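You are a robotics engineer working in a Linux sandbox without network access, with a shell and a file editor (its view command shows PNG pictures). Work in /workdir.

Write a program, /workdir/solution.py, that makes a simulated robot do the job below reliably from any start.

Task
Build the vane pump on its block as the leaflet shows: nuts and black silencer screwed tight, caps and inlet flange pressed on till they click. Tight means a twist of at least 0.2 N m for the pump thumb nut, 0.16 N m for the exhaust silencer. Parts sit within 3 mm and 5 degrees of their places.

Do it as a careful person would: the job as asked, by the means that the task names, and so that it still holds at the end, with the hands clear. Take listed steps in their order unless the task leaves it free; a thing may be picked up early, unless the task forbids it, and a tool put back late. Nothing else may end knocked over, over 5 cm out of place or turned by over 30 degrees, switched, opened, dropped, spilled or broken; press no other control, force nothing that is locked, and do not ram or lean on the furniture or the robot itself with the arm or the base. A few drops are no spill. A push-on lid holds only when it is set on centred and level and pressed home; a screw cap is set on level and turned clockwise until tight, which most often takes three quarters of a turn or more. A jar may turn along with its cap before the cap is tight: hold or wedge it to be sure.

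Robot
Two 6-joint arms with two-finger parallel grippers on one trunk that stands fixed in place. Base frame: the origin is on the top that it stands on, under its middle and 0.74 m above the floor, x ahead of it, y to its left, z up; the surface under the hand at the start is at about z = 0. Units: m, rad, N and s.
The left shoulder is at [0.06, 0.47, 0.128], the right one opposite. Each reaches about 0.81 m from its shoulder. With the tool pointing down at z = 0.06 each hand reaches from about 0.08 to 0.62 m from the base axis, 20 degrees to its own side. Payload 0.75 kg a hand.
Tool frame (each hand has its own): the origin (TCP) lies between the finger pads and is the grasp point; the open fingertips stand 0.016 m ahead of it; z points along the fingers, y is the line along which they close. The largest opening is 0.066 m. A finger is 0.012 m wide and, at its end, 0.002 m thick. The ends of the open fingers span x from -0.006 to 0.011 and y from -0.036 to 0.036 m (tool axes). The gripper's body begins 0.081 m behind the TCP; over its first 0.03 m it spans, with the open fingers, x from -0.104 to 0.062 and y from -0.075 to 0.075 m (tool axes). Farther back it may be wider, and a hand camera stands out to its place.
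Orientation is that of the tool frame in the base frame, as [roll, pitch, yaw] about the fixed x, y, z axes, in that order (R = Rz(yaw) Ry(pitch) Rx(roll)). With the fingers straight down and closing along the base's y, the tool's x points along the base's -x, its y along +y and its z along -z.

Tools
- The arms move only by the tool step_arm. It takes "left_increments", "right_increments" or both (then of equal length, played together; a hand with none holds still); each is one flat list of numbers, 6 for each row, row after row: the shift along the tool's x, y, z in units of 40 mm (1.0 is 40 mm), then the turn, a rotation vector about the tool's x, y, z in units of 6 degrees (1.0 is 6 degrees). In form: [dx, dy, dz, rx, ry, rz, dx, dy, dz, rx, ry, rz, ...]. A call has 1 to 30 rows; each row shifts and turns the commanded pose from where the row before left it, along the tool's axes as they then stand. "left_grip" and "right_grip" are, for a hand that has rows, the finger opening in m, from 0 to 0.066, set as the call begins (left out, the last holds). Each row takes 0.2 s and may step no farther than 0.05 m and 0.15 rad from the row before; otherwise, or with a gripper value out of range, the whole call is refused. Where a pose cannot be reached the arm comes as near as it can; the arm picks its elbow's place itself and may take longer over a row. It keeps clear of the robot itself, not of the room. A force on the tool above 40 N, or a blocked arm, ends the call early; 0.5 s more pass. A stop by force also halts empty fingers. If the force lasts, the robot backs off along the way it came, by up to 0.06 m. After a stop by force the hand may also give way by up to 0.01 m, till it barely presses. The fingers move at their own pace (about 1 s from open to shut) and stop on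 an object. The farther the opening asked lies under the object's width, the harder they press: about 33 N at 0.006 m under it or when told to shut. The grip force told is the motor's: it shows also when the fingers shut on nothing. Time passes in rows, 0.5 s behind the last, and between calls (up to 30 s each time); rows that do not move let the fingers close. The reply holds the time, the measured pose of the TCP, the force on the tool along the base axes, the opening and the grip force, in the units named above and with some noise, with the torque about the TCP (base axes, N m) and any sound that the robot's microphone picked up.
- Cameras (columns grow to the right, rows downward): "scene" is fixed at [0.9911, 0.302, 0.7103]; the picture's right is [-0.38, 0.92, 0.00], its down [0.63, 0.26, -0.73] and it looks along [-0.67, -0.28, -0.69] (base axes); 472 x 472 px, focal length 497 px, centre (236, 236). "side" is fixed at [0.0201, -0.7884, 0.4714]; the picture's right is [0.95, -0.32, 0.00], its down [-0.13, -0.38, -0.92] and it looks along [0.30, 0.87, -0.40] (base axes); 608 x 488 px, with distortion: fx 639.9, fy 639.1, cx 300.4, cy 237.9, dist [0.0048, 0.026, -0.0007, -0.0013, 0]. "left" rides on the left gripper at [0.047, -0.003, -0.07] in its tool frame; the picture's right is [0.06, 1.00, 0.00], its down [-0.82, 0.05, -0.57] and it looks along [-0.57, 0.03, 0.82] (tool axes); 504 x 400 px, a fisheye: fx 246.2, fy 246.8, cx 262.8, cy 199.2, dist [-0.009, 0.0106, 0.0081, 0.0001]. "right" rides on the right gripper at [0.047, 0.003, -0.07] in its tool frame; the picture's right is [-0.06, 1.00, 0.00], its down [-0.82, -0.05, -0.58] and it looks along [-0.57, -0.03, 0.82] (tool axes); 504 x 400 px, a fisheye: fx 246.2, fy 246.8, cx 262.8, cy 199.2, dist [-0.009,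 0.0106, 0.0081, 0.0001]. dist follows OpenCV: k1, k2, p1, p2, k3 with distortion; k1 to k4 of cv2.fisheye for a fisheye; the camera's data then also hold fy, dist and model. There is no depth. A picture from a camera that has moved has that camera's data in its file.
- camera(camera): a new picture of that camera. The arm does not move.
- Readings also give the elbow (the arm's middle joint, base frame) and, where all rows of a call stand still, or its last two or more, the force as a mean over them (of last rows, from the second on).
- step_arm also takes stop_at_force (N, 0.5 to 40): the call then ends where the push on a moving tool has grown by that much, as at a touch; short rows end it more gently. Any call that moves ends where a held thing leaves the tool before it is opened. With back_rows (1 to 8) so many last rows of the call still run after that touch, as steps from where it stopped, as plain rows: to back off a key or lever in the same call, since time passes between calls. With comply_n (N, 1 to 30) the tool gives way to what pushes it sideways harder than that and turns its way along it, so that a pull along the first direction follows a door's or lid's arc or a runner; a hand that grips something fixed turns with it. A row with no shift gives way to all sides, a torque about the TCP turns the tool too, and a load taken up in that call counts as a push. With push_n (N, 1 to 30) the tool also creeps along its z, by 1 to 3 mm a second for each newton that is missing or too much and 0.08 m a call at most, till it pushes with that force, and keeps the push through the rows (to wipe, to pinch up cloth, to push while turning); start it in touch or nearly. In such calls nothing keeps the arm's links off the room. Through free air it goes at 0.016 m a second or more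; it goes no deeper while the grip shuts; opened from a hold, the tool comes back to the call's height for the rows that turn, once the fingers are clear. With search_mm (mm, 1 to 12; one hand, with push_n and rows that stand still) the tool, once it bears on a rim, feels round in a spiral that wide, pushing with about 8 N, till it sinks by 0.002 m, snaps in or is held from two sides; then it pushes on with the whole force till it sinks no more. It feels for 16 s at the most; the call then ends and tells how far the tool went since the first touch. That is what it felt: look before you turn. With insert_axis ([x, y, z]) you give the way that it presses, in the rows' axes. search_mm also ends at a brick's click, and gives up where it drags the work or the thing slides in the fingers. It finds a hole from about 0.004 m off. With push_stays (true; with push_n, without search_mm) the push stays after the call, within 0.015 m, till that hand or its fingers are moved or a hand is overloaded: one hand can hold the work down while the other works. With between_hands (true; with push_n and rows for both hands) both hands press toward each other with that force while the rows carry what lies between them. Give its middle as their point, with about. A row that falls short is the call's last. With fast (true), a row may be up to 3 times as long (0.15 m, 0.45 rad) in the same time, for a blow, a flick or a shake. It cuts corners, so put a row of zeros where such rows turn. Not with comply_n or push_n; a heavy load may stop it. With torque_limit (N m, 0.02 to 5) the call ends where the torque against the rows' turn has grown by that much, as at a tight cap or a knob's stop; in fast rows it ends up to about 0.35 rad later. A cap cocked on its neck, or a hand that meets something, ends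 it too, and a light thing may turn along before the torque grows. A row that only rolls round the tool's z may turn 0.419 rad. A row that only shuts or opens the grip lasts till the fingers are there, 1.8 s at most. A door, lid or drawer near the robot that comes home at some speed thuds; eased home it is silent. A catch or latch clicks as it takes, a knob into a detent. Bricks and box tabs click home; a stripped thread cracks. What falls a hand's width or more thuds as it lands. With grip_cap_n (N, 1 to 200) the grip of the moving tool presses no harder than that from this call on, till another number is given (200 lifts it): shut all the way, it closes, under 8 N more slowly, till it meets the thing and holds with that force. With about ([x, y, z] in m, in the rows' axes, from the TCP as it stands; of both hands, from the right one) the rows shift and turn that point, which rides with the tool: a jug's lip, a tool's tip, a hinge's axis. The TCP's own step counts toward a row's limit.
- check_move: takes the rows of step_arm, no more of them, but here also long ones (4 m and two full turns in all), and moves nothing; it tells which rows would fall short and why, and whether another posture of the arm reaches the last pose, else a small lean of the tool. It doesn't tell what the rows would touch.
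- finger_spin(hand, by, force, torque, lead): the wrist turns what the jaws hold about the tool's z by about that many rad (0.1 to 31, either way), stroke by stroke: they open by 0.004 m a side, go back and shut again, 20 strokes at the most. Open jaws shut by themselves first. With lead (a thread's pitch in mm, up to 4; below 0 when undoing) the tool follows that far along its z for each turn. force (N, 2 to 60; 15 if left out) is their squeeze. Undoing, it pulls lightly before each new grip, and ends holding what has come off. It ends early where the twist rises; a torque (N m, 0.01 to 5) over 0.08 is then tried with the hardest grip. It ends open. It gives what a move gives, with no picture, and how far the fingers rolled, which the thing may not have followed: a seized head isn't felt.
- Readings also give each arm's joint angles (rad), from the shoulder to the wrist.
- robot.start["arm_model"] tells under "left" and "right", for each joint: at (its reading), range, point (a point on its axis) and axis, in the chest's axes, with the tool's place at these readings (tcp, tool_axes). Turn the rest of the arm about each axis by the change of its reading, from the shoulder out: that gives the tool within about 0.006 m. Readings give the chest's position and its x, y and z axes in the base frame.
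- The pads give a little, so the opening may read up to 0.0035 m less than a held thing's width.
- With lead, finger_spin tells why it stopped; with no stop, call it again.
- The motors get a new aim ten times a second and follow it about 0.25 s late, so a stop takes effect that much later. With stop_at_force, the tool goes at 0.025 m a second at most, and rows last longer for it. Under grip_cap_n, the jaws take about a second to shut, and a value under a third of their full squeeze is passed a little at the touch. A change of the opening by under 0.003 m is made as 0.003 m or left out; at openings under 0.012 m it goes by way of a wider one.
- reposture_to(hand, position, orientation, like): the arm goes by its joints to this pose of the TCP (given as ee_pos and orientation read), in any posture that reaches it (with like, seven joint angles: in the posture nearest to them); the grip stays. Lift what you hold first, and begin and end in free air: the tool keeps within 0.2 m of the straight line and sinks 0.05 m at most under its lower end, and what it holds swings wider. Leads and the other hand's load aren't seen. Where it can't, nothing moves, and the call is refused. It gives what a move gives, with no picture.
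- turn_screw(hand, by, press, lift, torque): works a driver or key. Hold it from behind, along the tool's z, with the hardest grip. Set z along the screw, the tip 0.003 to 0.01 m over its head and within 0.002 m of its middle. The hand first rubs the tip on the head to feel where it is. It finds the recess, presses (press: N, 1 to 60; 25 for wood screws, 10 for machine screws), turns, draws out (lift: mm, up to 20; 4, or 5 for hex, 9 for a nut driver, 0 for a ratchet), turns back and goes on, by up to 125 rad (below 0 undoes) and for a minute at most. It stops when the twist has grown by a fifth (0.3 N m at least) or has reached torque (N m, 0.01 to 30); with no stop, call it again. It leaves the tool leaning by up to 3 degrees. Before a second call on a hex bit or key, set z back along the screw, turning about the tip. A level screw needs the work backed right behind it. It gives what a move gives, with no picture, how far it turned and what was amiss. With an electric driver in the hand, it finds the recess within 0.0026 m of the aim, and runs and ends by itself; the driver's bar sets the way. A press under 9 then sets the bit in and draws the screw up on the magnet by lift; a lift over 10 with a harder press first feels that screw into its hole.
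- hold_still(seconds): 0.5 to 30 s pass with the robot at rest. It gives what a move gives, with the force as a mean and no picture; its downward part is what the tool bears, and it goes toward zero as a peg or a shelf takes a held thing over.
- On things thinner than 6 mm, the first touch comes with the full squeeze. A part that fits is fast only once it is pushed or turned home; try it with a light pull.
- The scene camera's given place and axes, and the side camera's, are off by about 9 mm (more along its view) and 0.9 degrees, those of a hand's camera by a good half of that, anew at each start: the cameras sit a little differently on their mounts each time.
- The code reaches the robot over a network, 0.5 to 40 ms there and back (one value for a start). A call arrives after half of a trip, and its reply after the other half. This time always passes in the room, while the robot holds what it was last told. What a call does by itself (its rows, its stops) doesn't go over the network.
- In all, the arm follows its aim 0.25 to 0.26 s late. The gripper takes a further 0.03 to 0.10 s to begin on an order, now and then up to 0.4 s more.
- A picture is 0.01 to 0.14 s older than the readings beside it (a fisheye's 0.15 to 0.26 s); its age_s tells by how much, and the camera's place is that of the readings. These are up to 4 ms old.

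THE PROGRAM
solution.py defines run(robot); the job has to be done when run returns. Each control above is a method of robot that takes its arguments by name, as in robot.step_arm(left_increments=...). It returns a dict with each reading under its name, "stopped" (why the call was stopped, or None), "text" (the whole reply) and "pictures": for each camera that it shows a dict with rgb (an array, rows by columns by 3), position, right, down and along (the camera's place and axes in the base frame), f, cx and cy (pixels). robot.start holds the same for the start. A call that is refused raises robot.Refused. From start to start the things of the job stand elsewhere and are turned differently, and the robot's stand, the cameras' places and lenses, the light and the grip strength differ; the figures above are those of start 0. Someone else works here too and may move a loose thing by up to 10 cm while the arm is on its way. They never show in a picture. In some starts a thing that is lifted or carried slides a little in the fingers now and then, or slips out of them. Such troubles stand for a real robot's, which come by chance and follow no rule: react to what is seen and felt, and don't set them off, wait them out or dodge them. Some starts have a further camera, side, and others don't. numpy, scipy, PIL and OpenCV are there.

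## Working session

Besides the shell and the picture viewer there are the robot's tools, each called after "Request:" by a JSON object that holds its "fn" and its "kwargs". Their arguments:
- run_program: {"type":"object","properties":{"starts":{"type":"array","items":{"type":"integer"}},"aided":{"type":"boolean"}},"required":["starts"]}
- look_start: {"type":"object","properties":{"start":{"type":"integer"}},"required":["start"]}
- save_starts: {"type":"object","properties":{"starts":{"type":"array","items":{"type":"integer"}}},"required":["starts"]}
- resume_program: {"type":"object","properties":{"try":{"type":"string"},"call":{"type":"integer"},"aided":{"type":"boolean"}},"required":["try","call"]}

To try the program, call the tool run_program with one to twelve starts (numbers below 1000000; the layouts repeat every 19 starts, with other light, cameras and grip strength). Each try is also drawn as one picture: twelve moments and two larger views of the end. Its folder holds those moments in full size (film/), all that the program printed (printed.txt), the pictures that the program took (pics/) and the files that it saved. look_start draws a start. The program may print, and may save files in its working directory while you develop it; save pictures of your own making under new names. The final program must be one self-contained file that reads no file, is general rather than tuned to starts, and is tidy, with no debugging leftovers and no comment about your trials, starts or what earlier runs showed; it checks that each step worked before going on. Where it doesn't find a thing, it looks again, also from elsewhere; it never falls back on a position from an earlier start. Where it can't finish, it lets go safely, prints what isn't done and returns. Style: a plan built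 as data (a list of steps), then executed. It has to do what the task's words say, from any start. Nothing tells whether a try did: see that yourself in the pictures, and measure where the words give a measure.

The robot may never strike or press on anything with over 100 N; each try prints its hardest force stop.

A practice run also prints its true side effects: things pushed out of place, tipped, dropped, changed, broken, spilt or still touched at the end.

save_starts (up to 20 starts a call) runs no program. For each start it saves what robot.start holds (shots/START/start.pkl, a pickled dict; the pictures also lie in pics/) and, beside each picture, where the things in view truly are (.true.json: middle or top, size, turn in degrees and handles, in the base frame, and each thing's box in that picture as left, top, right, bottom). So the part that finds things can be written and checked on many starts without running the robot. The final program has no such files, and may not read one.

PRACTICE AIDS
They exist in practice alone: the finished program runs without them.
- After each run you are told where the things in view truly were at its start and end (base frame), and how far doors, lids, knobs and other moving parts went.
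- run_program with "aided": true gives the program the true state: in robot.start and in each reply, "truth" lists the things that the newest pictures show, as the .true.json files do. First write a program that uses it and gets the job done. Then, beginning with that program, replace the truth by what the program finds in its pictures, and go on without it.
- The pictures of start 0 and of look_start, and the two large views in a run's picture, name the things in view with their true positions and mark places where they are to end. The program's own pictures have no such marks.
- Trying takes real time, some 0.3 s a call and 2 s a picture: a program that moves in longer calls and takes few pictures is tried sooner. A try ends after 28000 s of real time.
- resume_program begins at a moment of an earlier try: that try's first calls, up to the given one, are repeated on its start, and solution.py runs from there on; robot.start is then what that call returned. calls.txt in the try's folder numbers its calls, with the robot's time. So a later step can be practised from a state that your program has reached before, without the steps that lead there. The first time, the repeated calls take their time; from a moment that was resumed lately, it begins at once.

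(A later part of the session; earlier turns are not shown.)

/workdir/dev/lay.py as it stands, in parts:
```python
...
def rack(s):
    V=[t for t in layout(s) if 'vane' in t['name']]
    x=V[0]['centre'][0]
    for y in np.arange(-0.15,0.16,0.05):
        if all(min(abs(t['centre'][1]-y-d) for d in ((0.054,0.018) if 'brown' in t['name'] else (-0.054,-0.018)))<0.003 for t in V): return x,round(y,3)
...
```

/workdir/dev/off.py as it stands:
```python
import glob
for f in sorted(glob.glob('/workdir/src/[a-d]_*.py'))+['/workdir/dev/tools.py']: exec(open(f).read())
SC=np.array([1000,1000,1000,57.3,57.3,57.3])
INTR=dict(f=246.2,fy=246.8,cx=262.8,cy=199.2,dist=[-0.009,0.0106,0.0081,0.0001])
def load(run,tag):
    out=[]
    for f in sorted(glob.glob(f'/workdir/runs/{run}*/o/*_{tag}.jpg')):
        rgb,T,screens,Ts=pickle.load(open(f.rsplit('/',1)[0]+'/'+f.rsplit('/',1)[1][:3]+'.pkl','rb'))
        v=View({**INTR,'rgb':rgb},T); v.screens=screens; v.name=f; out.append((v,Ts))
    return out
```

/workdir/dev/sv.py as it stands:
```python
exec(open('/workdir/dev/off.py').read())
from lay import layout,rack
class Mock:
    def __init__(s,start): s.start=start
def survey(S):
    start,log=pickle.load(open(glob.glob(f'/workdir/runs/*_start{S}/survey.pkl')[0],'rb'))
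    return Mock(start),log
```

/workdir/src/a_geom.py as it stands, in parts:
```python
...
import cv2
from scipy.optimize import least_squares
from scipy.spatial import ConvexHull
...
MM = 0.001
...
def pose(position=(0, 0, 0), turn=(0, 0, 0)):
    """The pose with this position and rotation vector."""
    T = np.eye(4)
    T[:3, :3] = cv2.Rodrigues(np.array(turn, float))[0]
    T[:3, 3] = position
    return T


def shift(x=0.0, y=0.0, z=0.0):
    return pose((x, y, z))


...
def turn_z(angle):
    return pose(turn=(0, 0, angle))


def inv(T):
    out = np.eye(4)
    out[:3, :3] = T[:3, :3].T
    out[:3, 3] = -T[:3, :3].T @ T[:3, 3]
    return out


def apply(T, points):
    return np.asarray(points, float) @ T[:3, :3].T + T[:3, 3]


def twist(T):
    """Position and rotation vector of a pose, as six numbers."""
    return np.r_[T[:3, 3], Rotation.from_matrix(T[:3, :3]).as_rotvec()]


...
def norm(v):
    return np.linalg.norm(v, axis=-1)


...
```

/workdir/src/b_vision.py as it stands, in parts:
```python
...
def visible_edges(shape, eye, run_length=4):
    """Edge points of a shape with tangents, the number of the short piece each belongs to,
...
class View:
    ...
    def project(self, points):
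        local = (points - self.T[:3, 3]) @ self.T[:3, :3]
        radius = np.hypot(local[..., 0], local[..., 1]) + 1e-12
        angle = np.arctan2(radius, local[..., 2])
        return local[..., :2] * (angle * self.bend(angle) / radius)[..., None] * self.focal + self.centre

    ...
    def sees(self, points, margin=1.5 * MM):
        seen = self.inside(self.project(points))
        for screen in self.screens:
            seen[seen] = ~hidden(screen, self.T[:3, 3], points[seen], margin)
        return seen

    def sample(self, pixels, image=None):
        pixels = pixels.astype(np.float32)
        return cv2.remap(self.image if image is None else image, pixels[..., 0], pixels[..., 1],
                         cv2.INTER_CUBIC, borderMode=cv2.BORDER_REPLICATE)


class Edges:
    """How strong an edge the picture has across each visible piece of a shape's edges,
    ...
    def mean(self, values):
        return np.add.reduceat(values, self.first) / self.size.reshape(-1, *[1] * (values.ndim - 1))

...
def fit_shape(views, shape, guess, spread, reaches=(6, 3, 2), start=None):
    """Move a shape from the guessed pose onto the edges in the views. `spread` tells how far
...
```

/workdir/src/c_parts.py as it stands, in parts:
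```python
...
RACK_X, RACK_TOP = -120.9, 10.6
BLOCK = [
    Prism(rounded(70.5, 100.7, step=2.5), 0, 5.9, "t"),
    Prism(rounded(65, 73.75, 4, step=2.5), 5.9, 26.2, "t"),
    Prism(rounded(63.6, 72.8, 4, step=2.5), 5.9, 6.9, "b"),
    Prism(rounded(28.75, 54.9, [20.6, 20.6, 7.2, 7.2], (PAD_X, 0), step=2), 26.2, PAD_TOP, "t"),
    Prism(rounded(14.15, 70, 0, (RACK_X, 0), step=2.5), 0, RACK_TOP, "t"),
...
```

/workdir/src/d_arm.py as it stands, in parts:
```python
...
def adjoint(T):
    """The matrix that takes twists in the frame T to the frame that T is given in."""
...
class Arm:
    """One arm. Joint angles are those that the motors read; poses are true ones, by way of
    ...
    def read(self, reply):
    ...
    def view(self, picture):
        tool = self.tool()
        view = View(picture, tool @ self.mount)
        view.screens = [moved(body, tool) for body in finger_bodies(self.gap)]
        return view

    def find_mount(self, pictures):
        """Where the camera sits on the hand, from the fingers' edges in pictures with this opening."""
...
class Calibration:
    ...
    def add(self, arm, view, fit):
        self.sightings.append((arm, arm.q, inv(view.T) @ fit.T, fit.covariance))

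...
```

View /workdir/v/a.png

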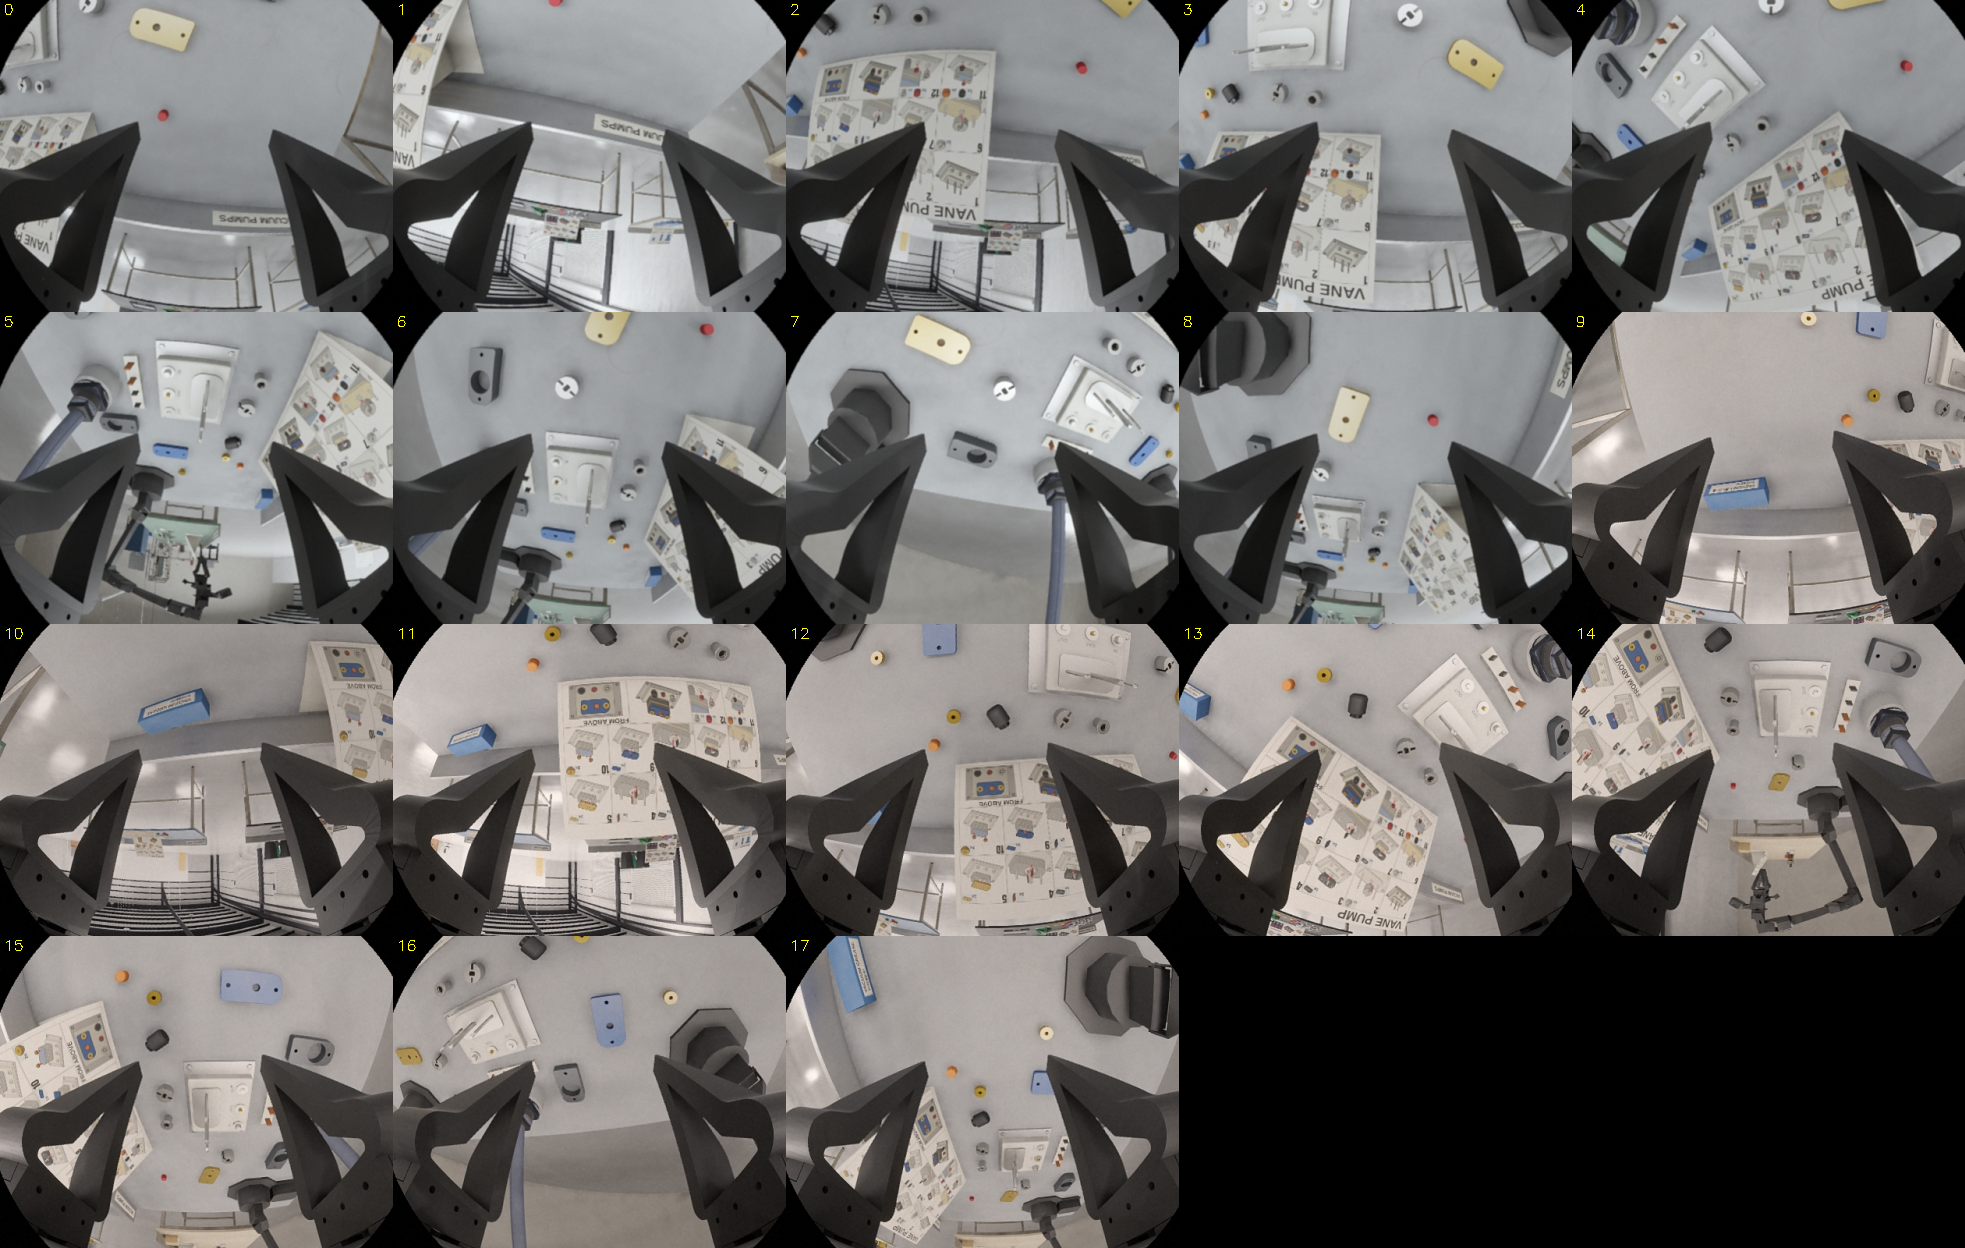

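```bash
cd /workdir; cat > src/e_find.py <<'E'


# ---------------------------------------------------------------- finding things on the table

class Plan:
    """A view drawn to scale onto level planes, in a square round a centre, for matching outlines."""
    LEVEL = 0.006

    def __init__(self, view, centre, size, cell):
        self.view, self.cell, self.spectra = view, cell, {}
        self.count = fft.next_fast_len(int(size / cell))
        steps = (np.arange(self.count) - self.count // 2) * cell
        self.grid = np.stack(np.meshgrid(centre[0] + steps, centre[1] + steps, indexing="ij"), -1)

    def spectrum(self, level):
        """The transform of the edges on one level: their clearness, turned by twice their angle."""
        if level not in self.spectra:
            points = np.dstack([self.grid, np.full(self.grid.shape[:2], level * self.LEVEL)])
            coarse = points[::4, ::4].reshape(-1, 3)
            seen = self.view.sees(coarse) & (norm(coarse - self.view.T[:3, 3]) < SIGHT)
            seen = cv2.resize(seen.reshape(len(points[::4]), -1).astype(np.float32), points.shape[:2]) > 0.9
            image = np.log(np.maximum(self.view.sample(self.view.project(points)), 0) + 30)
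            slope = (cv2.Sobel(image, -1, 0, 1) + 1j * cv2.Sobel(image, -1, 1, 0)) / 8
            field = (slope ** 2).mean(-1) / ((np.abs(slope) ** 2).mean(-1) + Edges.FAINT ** 2) * seen
            self.spectra[level] = fft.fft2(gaussian_filter(field, 0.7).astype(np.complex64))
        return self.spectra[level]

    def matches(self, shape, rest, period, keep):
        """The best poses of a shape that rests like this and may be turned any way."""
        points, tangents, _, _, seen = visible_edges(shape, apply(inv(rest), (0, 0, 5.0)))
        points, tangents = apply(rest, points[seen]), tangents[seen] @ rest[:3, :3].T
        places, ways = points[:, 0] + 1j * points[:, 1], -(tangents[:, 0] + 1j * tangents[:, 1]) ** 2
        levels = np.round(points[:, 2] / self.LEVEL).astype(int)
        main = [level for level in set(levels) if np.abs(ways[levels == level]).sum() > 0.08 * np.abs(ways).sum()]
        turns = int(period * np.abs(places).max() / (2.2 * self.cell)) + 1
        yaws, scores = np.arange(turns) * period / turns, []
        for yaw in yaws:
            total = 0
            for level in main:
                at = places[levels == level] * np.exp(1j * yaw) / self.cell
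                stencil = np.zeros((self.count, self.count), np.complex64)
                np.add.at(stencil, (np.round(at.real).astype(int), np.round(at.imag).astype(int)),
                          ways[levels == level] * np.exp(2j * yaw))
                total = total + self.spectrum(level) * fft.fft2(stencil).conj()
            scores.append(fft.ifft2(total).real / np.abs(ways).sum())
        best, turn = np.max(scores, 0), np.argmax(scores, 0)
        peaks = np.argwhere((best == maximum_filter(best, 9)) & (best > 0.15))
        peaks = sorted(map(tuple, peaks), key=lambda at: -best[at])[:keep]
        return [(best[at], shift(*self.grid[at]) @ turn_z(yaws[turn[at]]) @ rest) for at in peaks]


def table_spread(T, along, up, tilt, turn):
    """The covariance, in a thing's own axes, of such doubts about its place on the table."""
    to_own = adjoint(inv(T) @ shift(*T[:2, 3]))
    return to_own @ np.diag(np.array([along, along, up, tilt, tilt, turn]) ** 2) @ to_own.T


def best_fit(view, shape, guess, covariance, tries, reaches=(12, 6, 3, 2)):
    """The best of several fits that begin round about the guess."""
    starts = np.random.default_rng(0).multivariate_normal(np.zeros(6), covariance, tries) * 0.6
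    starts[0] = 0
    return max((fit_shape([view], shape, guess, covariance, reaches, guess @ pose(w[:3], w[3:])) for w in starts),
               key=lambda fit: fit.support)


SIGHT = 0.6
E
sed -i 's/^from scipy.optimize import least_squares$/from scipy import fft\nfrom scipy.ndimage import gaussian_filter, maximum_filter/' src/a_geom.py
sed -i 's/\[a-d\]_/[a-e]_/' dev/off.py
cat > dev/sv1.py <<'E'
exec(open('/workdir/dev/sv.py').read())
import time
for S in map(int,sys.argv[1:]):
    r,log=survey(S); arms={s:Arm(r,s) for s in ('left','right')}
    rx,ry=rack(S%19); Bt=shift(rx-RACK_X*MM,ry)
    t=time.time()
    print(S,[round(a.find_mount([l[3] for l in log if l[0]==s][:9:4]),2) for s,a in arms.items()],round(time.time()-t,1),Bt[:2,3])
    for i,(s,q,gap,pic) in enumerate(log):
        if i%9 not in (3,4,5,6,7): continue
        a=arms[s]; a.q=q; a.gap=gap; v=a.view(pic); t=time.time()
        m=Plan(v,(0.3,0),0.9,0.004).matches(BLOCK[:5],np.eye(4),2*np.pi,3); t1=time.time()
        fs=[best_fit(v,BLOCK,T,table_spread(T,.008,.012,.05,.05),4) for sc,T in m]
        print('  ',i,[(round(sc,2),tuple(np.round(twist(inv(Bt)@T)*SC)[[0,1,5]].astype(int).tolist()),round(f.score,2),round(f.support)) for (sc,T),f in zip(m,fs)],round(t1-t,1),round(time.time()-t1,1))
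E
python3 dev/sv1.py 109 104 2>&1 | sed 's/np.float[0-9]*//g'
```

```text
109 [(0.97), (0.98)] 0.4 [0.211 0.   ]
   3 [((0.29), (1, 12, -3), (0.65), 92), ((0.24), (13, 336, -23), (0.15), 26), ((0.24), (73, 308, 162), (0.14), 30)] 0.3 0.6
   4 [((0.48), (5, 12, -3), (0.72), 120), ((0.26), (-31, 12, -7), (0.25), 49), ((0.26), (133, 8, 0), (0.19), 33)] 0.3 0.6
   5 [((0.5), (9, 12, -3), (0.6), 107), ((0.31), (-27, 12, -7), (0.24), 45), ((0.28), (141, -16, 0), (0.18), 29)] 0.3 0.6
   6 [((0.44), (1, 8, -3), (0.57), 87), ((0.3), (-3, -20, 178), (0.2), 31), ((0.24), (-35, 8, -7), (0.25), 35)] 0.3 0.6
   7 [((0.44), (1, 8, 178), (0.3), 54), ((0.31), (-3, -20, 178), (0.23), 37), ((0.22), (13, 180, 86), (0.13), 27)] 0.3 0.7
   12 [((0.3), (5, 0, 0), (0.72), 114), ((0.22), (405, -216, -102), (0.28), 36), ((0.2), (265, -168, -178), (0.35), 56)] 0.3 0.6
   13 [((0.45), (5, 0, -3), (0.77), 115), ((0.28), (-27, 0, 0), (0.28), 53), ((0.25), (137, -4, 0), (0.22), 36)] 0.3 0.6
   14 [((0.56), (1, 0, -3), (0.68), 121), ((0.35), (-35, 0, -178), (0.25), 44), ((0.29), (133, -12, -3), (0.2), 33)] 0.3 0.6
   15 [((0.5), (9, 0, -3), (0.63), 96), ((0.27), (-27, 0, -178), (0.25), 40), ((0.23), (-39, -212, -96), (0.16), 34)] 0.3 0.6
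   16 [((0.42), (5, 0, 0), (0.73), 118), ((0.24), (-43, 0, -175), (0.25), 28), ((0.23), (-31, -212, -99), (0.14), 29)] 0.3 0.6
104 [(0.96), (0.98)] 0.4 [ 0.361 -0.05 ]
   3 [((0.39), (11, -6, 0), (0.57), 80), ((0.29), (-57, -14, 3), (0.15), 28), ((0.25), (-25, -10, 0), (0.27), 48)] 0.3 0.6
   4 [((0.32), (11, -6, 0), (0.53), 69), ((0.22), (31, 290, 0), (0.12), 24), ((0.21), (99, 18, 40), (0.15), 23)] 0.3 0.6
   5 [((0.46), (11, -10, 0), (0.61), 78), ((0.26), (-53, -10, 0), (0.18), 30), ((0.24), (-25, -10, -3), (0.26), 37)] 0.3 0.6
   6 [((0.36), (7, -14, -3), (0.57), 74), ((0.26), (-57, -10, -3), (0.2), 29), ((0.25), (-21, -14, 0), (0.26), 36)] 0.3 0.6
   7 [((0.32), (11, -2, 0), (0.54), 46), ((0.23), (-57, -2, -3), (0.24), 37), ((0.21), (-25, -6, -3), (0.27), 30)] 0.3 0.6
   12 [((0.45), (7, 6, 0), (0.74), 114), ((0.31), (235, -190, 83), (0.28), 34), ((0.27), (-77, -262, 116), (0.23), 44)] 0.3 0.6
   13 [((0.55), (7, 6, 0), (0.67), 137), ((0.29), (-61, 6, -178), (0.3), 60), ((0.24), (27, 274, 0), (0.2), 17)] 0.3 0.6
   14 [((0.58), (7, 2, 0), (0.72), 142), ((0.29), (-61, 6, 178), (0.28), 56), ((0.26), (-29, 2, 0), (0.27), 52)] 0.3 0.7
   15 [((0.38), (7, 10, 0), (0.67), 70), ((0.25), (243, -182, 92), (0.32), 35), ((0.22), (-57, 22, -7), (0.21), 36)] 0.3 0.6
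   16 [((0.31), (7, 6, -3), (0.74), 78), ((0.26), (-61, 2, 0), (0.27), 50), ((0.21), (-129, 6, 178), (0.17), 33)] 0.3 0.6
```

```bash
cd /workdir; ls; ls src dev; wc -l src/*.py dev/*.py; cat src/a_geom.py src/b_vision.py
```

```text
dev
pics
runs
shots
solution.py
src
start0
v
dev:
b1.py
b2.pkl
b2.py
b3.pkl
b3.py
b4.pkl
b4.py
blk.py
build.py
cam0.py
dbg.py
f0.py
f1.py
f2.py
k1.py
k2.py
k3.py
kin.py
lay.py
lib0.py
mont.py
off.py
p1.py
p2.py
p3.py
p4.py
plot.py
show.py
so.py
sv.py
sv0.py
sv1.py
t1.py
t2.py
t3.py
t4.py
tools.py
x0.py
x1.py
x2.py
x3.py
x4.py
x5.py
x6.py
x7.py

src:
a_geom.py
b_vision.py
c_parts.py
d_arm.py
e_find.py
   79 src/a_geom.py
  271 src/b_vision.py
  110 src/c_parts.py
  264 src/d_arm.py
   66 src/e_find.py
   33 dev/b1.py
   12 dev/b2.py
   12 dev/b3.py
   25 dev/b4.py
   13 dev/blk.py
   11 dev/build.py
   26 dev/cam0.py
   41 dev/dbg.py
   14 dev/f0.py
   24 dev/f1.py
   41 dev/f2.py
   30 dev/k1.py
   34 dev/k2.py
   12 dev/k3.py
   31 dev/kin.py
   21 dev/lay.py
   77 dev/lib0.py
   17 dev/mont.py
   10 dev/off.py
   20 dev/p1.py
   34 dev/p2.py
   18 dev/p3.py
   22 dev/p4.py
   12 dev/plot.py
   11 dev/show.py
   11 dev/so.py
    7 dev/sv.py
    8 dev/sv0.py
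   13 dev/sv1.py
   19 dev/t1.py
    9 dev/t2.py
    9 dev/t3.py
   13 dev/t4.py
   71 dev/tools.py
  103 dev/x0.py
   20 dev/x1.py
   19 dev/x2.py
   13 dev/x3.py
   40 dev/x4.py
   12 dev/x5.py
   24 dev/x6.py
   11 dev/x7.py
 1793 total
import numpy as np
import cv2
from scipy import fft
from scipy.ndimage import gaussian_filter, maximum_filter
from scipy.spatial import ConvexHull
from scipy.spatial.transform import Rotation

MM = 0.001
DEG = np.pi / 180


# ---------------------------------------------------------------- poses (4 x 4 matrices)

def pose(position=(0, 0, 0), turn=(0, 0, 0)):
    """The pose with this position and rotation vector."""
    T = np.eye(4)
    T[:3, :3] = cv2.Rodrigues(np.array(turn, float))[0]
    T[:3, 3] = position
    return T


def shift(x=0.0, y=0.0, z=0.0):
    return pose((x, y, z))


def turn_x(angle):
    return pose(turn=(angle, 0, 0))


def turn_y(angle):
    return pose(turn=(0, angle, 0))


def turn_z(angle):
    return pose(turn=(0, 0, angle))


def inv(T):
    out = np.eye(4)
    out[:3, :3] = T[:3, :3].T
    out[:3, 3] = -T[:3, :3].T @ T[:3, 3]
    return out


def apply(T, points):
    return np.asarray(points, float) @ T[:3, :3].T + T[:3, 3]


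def twist(T):
    """Position and rotation vector of a pose, as six numbers."""
    return np.r_[T[:3, 3], Rotation.from_matrix(T[:3, :3]).as_rotvec()]


def yaw_of(T):
    return np.arctan2(T[1, 0] - T[0, 1], T[0, 0] + T[1, 1])


def tilt_of(T):
    return np.arccos(np.clip(T[2, 2], -1, 1))


def wrap(angle, period=2 * np.pi):
    return (angle + period / 2) % period - period / 2


def norm(v):
    return np.linalg.norm(v, axis=-1)


def unit(v):
    return v / (norm(v)[..., None] + 1e-12)


def turn_between(a, b):
    """The smallest rotation vector that takes direction a to direction b."""
    axis = np.cross(a, b)
    return unit(axis) * np.arctan2(norm(axis), np.dot(a, b))


# ---------------------------------------------------------------- shapes

def rounded(hx, hy, radii=0.0, at=(0, 0), step=1.5):
    """Points and outward normals round a rectangle with rounded corners (all in mm)."""
    radii = np.broadcast_to(radii, 4)
    signs = np.array([(1, 1), (-1, 1), (-1, -1), (1, -1)])
    centres = signs * ([hx, hy] - radii[:, None])
    rows = []
    for k in range(4):
        count = int(round(radii[k] * np.pi / 2 / min(step, 0.4 * radii[k] + 1e-9)))
        for a in (k + (np.arange(count) + 0.5) / max(count, 1)) * np.pi / 2:
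            n = np.array([np.cos(a), np.sin(a)])
            rows.append(np.r_[centres[k] + radii[k] * n, n])
        n = np.array([np.cos((k + 1) * np.pi / 2), np.sin((k + 1) * np.pi / 2)])
        a, b = centres[k] + radii[k] * n, centres[(k + 1) % 4] + radii[(k + 1) % 4] * n
        count = int(round(norm(b - a) / step))
        rows += [np.r_[a + (b - a) * (i + 0.5) / count, n] for i in range(count)]
    return (np.array(rows) + [*at, 0, 0]) * [MM, MM, 1, 1]


def circle(radius, at=(0, 0), step=1.5):
    return rounded(radius, radius, radius, at, step)


def flatted(radius, half_x, at=(0, 0)):
    """A circle with two flats at x = +-half_x (mm)."""
    rows = circle(radius, step=0.8)
    flat = np.abs(rows[:, 0]) > half_x * MM
    side = np.sign(rows[flat, 0])
    rows[flat, 0], rows[flat, 2], rows[flat, 3] = side * half_x * MM, side, 0
    return rows + [at[0] * MM, at[1] * MM, 0, 0]


class Prism:
    """A convex outline drawn up from z0 to z1 (mm). `edges` names those that show in a
    picture: t(op rim), b(ottom rim), s(ides' silhouette); h makes it a hole's mouth."""
    DIRECTIONS = np.array([(np.cos(a), np.sin(a)) for a in np.arange(24) * np.pi / 12])

    def __init__(self, outline, z0, z1, edges="tbs", weight=1.0):
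        self.outline, self.z0, self.z1 = outline, z0 * MM, z1 * MM
        self.edges, self.weight = edges, weight
        self.support = (outline[:, :2] @ self.DIRECTIONS.T).max(0)
        self.solid = "h" not in edges and z1 > z0
        self.levels = np.linspace(self.z0, self.z1, max(int((z1 - z0) / 1.5), 1) + 2)[1:-1]

    def lines(self, eye):
        """Runs of edge points, each with its tangents, that face an eye at this place."""
        xy, n = self.outline[:, :2], self.outline[:, 2:]
        facing = ((eye[:2] - xy) * n).sum(1)
        tangents = np.c_[-n[:, 1], n[:, 0], np.zeros(len(n))]
        runs = []
        for name, z, open_to_eye in (("t", self.z1, eye[2] > self.z1), ("b", self.z0, eye[2] < self.z0)):
            if name in self.edges:
                seen = np.full(len(xy), open_to_eye) | ((facing > 0) & self.solid)
                runs.append((np.c_[xy, np.full(len(xy), z)], tangents, seen))
        if "s" in self.edges:
            for i in (np.argmax(np.roll(facing, 1) * (facing <= 0) > 0), np.argmax(np.roll(facing, 1) * (facing > 0) < 0)):
                corner = self.corner(i, facing)
                count = len(self.levels)
                runs.append((np.c_[np.tile(corner, (count, 1)), self.levels], np.tile([0., 0, 1], (count, 1)),
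                             np.full(count, facing.max() > 0)))
        return runs

    def corner(self, i, facing):
        """Where the outline turns away from the eye, between its points i - 1 and i."""
        a, b = self.outline[i - 1], self.outline[i]
        if a[2:] @ b[2:] < 0.7:
            return np.linalg.solve([a[2:], b[2:]], [a[:2] @ a[2:], b[:2] @ b[2:]])
        share = np.clip(facing[i - 1] / (facing[i - 1] - facing[i] + 1e-12), 0, 1)
        return a[:2] + (b[:2] - a[:2]) * share

    def planes(self):
        normals = np.r_[np.c_[self.DIRECTIONS, np.zeros(24)], [[0, 0, 1], [0, 0, -1]]]
        return normals, np.r_[self.support, self.z1, -self.z0]


class Wire:
    """A straight edge from a to b (mm)."""
    solid, weight = False, 1.0

    def __init__(self, a, b, count=16):
        self.points = (np.array(a) + np.outer((np.arange(count) + 0.5) / count, np.subtract(b, a))) * MM
        self.tangents = np.tile(unit(np.subtract(b, a)), (count, 1))

    def lines(self, eye):
        return [(self.points, self.tangents, np.full(len(self.points), True))]


def hull(points):
    """The convex body round these points."""
    equations = np.unique(ConvexHull(points).equations.round(6), axis=0)
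    return equations[:, :3], -equations[:, 3]


def hidden(planes, eye, points, margin):
    """Which points a convex body (normals, offsets), grown by the margin, hides from the eye."""
    normals, offsets = planes
    room = offsets + margin - normals @ eye
    pace = (points - eye) @ normals.T
    at = room / np.where(np.abs(pace) < 1e-12, 1e-12, pace)
    enter = np.where(pace < 0, at, 0).max(1)
    leave = np.where(pace >= 0, at, 1).min(1)
    return enter < np.minimum(leave, 1)


def moved(planes, T):
    normals = planes[0] @ T[:3, :3].T
    return normals, planes[1] + normals @ T[:3, 3]


def bodies(shape, T):
    """The convex bodies of a shape (a list of prisms) that stands at T."""
    return [moved(prism.planes(), T) for prism in shape if prism.solid]


def visible_edges(shape, eye, run_length=4):
    """Edge points of a shape with tangents, the number of the short piece each belongs to,
    weights, and whether the shape itself leaves them in view."""
    columns, pieces = [], 0
    for index, prism in enumerate(shape):
        for points, tangents, seen in prism.lines(eye):
            piece = np.arange(len(points)) * max(len(points) // run_length, 1) // len(points)
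            columns.append((points, tangents, pieces + piece, np.full(len(points), prism.weight), seen,
                            np.full(len(points), index)))
            pieces += piece[-1] + 1
    points, tangents, piece, weight, seen, owner = (np.concatenate(c) for c in zip(*columns))
    for index, prism in enumerate(shape):
        if prism.solid:
            others = np.flatnonzero(seen & (owner != index))
            seen[others] = ~hidden(prism.planes(), eye, points[others], -0.25 * MM)
    return points, tangents, piece, weight, seen


# ---------------------------------------------------------------- pictures

class View:
    """A fisheye picture, the camera's pose, and the convex bodies that stand in its way."""

    def __init__(self, picture, T):
        self.rgb, self.T = picture["rgb"], T
        self.focal = np.array([picture["f"], picture["fy"]], float)
        self.centre = np.array([picture["cx"], picture["cy"]], float)
        self.dist = np.array(picture["dist"], float)
        self.image = cv2.GaussianBlur(self.rgb.astype(np.float32), (0, 0), 0.6)
        self.screens = []

    def bend(self, angle):
        a2, k = angle * angle, self.dist
        return 1 + a2 * (k[0] + a2 * (k[1] + a2 * (k[2] + a2 * k[3])))

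    def project(self, points):
        local = (points - self.T[:3, 3]) @ self.T[:3, :3]
        radius = np.hypot(local[..., 0], local[..., 1]) + 1e-12
        angle = np.arctan2(radius, local[..., 2])
        return local[..., :2] * (angle * self.bend(angle) / radius)[..., None] * self.focal + self.centre

    def rays(self, pixels):
        flat = (np.asarray(pixels, float) - self.centre) / self.focal
        radius = norm(flat) + 1e-12
        angle = radius
        for _ in range(6):
            angle = radius / self.bend(angle)
        local = np.concatenate([flat * (np.sin(angle) / radius)[..., None], np.cos(angle)[..., None]], -1)
        return local @ self.T[:3, :3].T

    def on_level(self, pixels, z):
        """Where the rays through these pixels meet the level z."""
        rays = self.rays(pixels)
        return self.T[:3, 3] + rays * ((z - self.T[2, 3]) / np.minimum(rays[..., 2], -1e-6))[..., None]

    def inside(self, pixels, border=5):
        rows, columns = self.rgb.shape[:2]
        return ((pixels > border).all(-1) & (pixels < [columns - border, rows - border]).all(-1)
                & (norm(pixels - self.centre) < 1.03 * self.focal[0]))

    def sees(self, points, margin=1.5 * MM):
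        seen = self.inside(self.project(points))
        for screen in self.screens:
            seen[seen] = ~hidden(screen, self.T[:3, 3], points[seen], margin)
        return seen

    def sample(self, pixels, image=None):
        pixels = pixels.astype(np.float32)
        return cv2.remap(self.image if image is None else image, pixels[..., 0], pixels[..., 1],
                         cv2.INTER_CUBIC, borderMode=cv2.BORDER_REPLICATE)


class Edges:
    """How strong an edge the picture has across each visible piece of a shape's edges,
    at offsets of up to `reach` pixels from where the pose T puts them."""
    STEP = 0.5
    FAINT = 0.02

    def __init__(self, view, shape, T, reach):
        points, tangents, piece, weight, seen = visible_edges(shape, apply(inv(T), view.T[:3, 3]))
        self.share = 0.0
        self.offsets = np.arange(-reach, reach + 0.01, self.STEP)
        facing = seen.sum()
        seen[seen] = view.sees(apply(T, points[seen]))
        seen &= np.bincount(piece, seen)[piece] >= np.minimum(np.bincount(piece)[piece], 3)
        self.index = np.flatnonzero(seen)
        self.count = 0
        if not seen.any():
            return
        self.share = seen.sum() / facing
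        points, tangents = points[seen], tangents[seen]
        _, first, size = np.unique(piece[seen], return_index=True, return_counts=True)
        self.count, self.first, self.size = len(first), first, size
        self.pixels = view.project(apply(T, points))
        along = view.project(apply(T, points + 0.5 * MM * tangents)) - self.pixels
        self.normals = unit(np.c_[along[:, 1], -along[:, 0]])
        length = np.add.reduceat(norm(along) * 3, first)
        self.weight = weight[seen][first] * np.minimum(length / 6, 1)
        steps = np.r_[self.offsets[0] - self.STEP, self.offsets, self.offsets[-1] + self.STEP]
        profile = self.mean(view.sample(self.pixels[:, None] + self.normals[:, None] * steps[:, None]))
        self.slope = (profile[:, 2:] - profile[:, :-2]) / (2 * self.STEP) / (profile.mean((1, 2), keepdims=True) + 30)
        grey = self.slope.mean(-1)
        self.strength = np.sqrt(grey ** 2 + 2 * ((self.slope - grey[..., None]) ** 2).mean(-1))
        nudges = np.eye(6) * 1e-5
        rates = [((view.project(apply(T, points + d[:3] + np.cross(d[3:], points))) - self.pixels)
                  * self.normals).sum(1) / 1e-5 for d in nudges]
        self.rates = self.mean(np.array(rates).T)

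    def mean(self, values):
        return np.add.reduceat(values, self.first) / self.size.reshape(-1, *[1] * (values.ndim - 1))

    def peaks(self, keep=3):
        """Offsets and credit (0 to 1) of the strongest edges across each piece."""
        s = self.strength
        left, mid, right = s[:, :-2], s[:, 1:-1], s[:, 2:]
        height = np.where((mid >= left) & (mid > right), mid, 0)
        place = self.offsets[1:-1] + self.STEP * 0.5 * (right - left) / np.maximum(2 * mid - left - right, 1e-9)
        best = np.argsort(-height, 1)[:, :keep]
        height, place = np.take_along_axis(height, best, 1), np.take_along_axis(place, best, 1)
        credit = height ** 2 / (height ** 2 + self.FAINT ** 2) * np.sqrt(height / (height[:, :1] + 1e-9))
        return np.where(height > 0, place, 0), credit


class Fit:
    """A fitted pose, the share of the visible edges that the picture bears out (score),
    their weight in all (support), the share of edges in view, and the pose's covariance."""

    def __init__(self, T, score=0.0, support=0.0, share=0.0, covariance=None):
        self.T, self.score, self.support, self.share, self.covariance = T, score, support, share, covariance


def fit_shape(views, shape, guess, spread, reaches=(6, 3, 2), start=None):
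    """Move a shape from the guessed pose onto the edges in the views. `spread` tells how far
    off the guess may be: six standard deviations along and about the shape's axes, or a covariance."""
    spread = np.asarray(spread, float)
    prior = np.diag(spread ** -2.0) if spread.ndim == 1 else np.linalg.inv(spread)
    T = guess if start is None else start
    for reach in reaches:
        found = [e for e in (Edges(view, shape, T, reach + 1) for view in views) if e.count]
        if not found:
            return Fit(T)
        rates = np.concatenate([e.rates for e in found])
        weight = np.concatenate([e.weight for e in found])
        place, credit = (np.concatenate(c) for c in zip(*(e.peaks() for e in found)))
        away, move = twist(inv(guess) @ T), np.zeros(6)
        for width in np.geomspace(0.6 * reach, max(0.2 * reach, 0.5), 8):
            match = credit * np.exp(-0.5 * ((place - (rates @ move)[:, None]) / width) ** 2)
            belief = weight[:, None] * match * credit / (match.sum(1, keepdims=True) + 0.1) / (0.4 + width) ** 2
            information = (rates.T * belief.sum(1)) @ rates + prior
            move = np.linalg.solve(information, rates.T @ (belief * place).sum(1) - prior @ away)
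        T = T @ pose(move[:3], move[3:])
    agree = (credit * np.exp(-0.5 * ((place - (rates @ move)[:, None]) / 0.6) ** 2)).max(1)
    return Fit(T, (weight * agree).sum() / weight.sum(), (weight * agree).sum(),
               max(e.share for e in found), np.linalg.inv(information))
```

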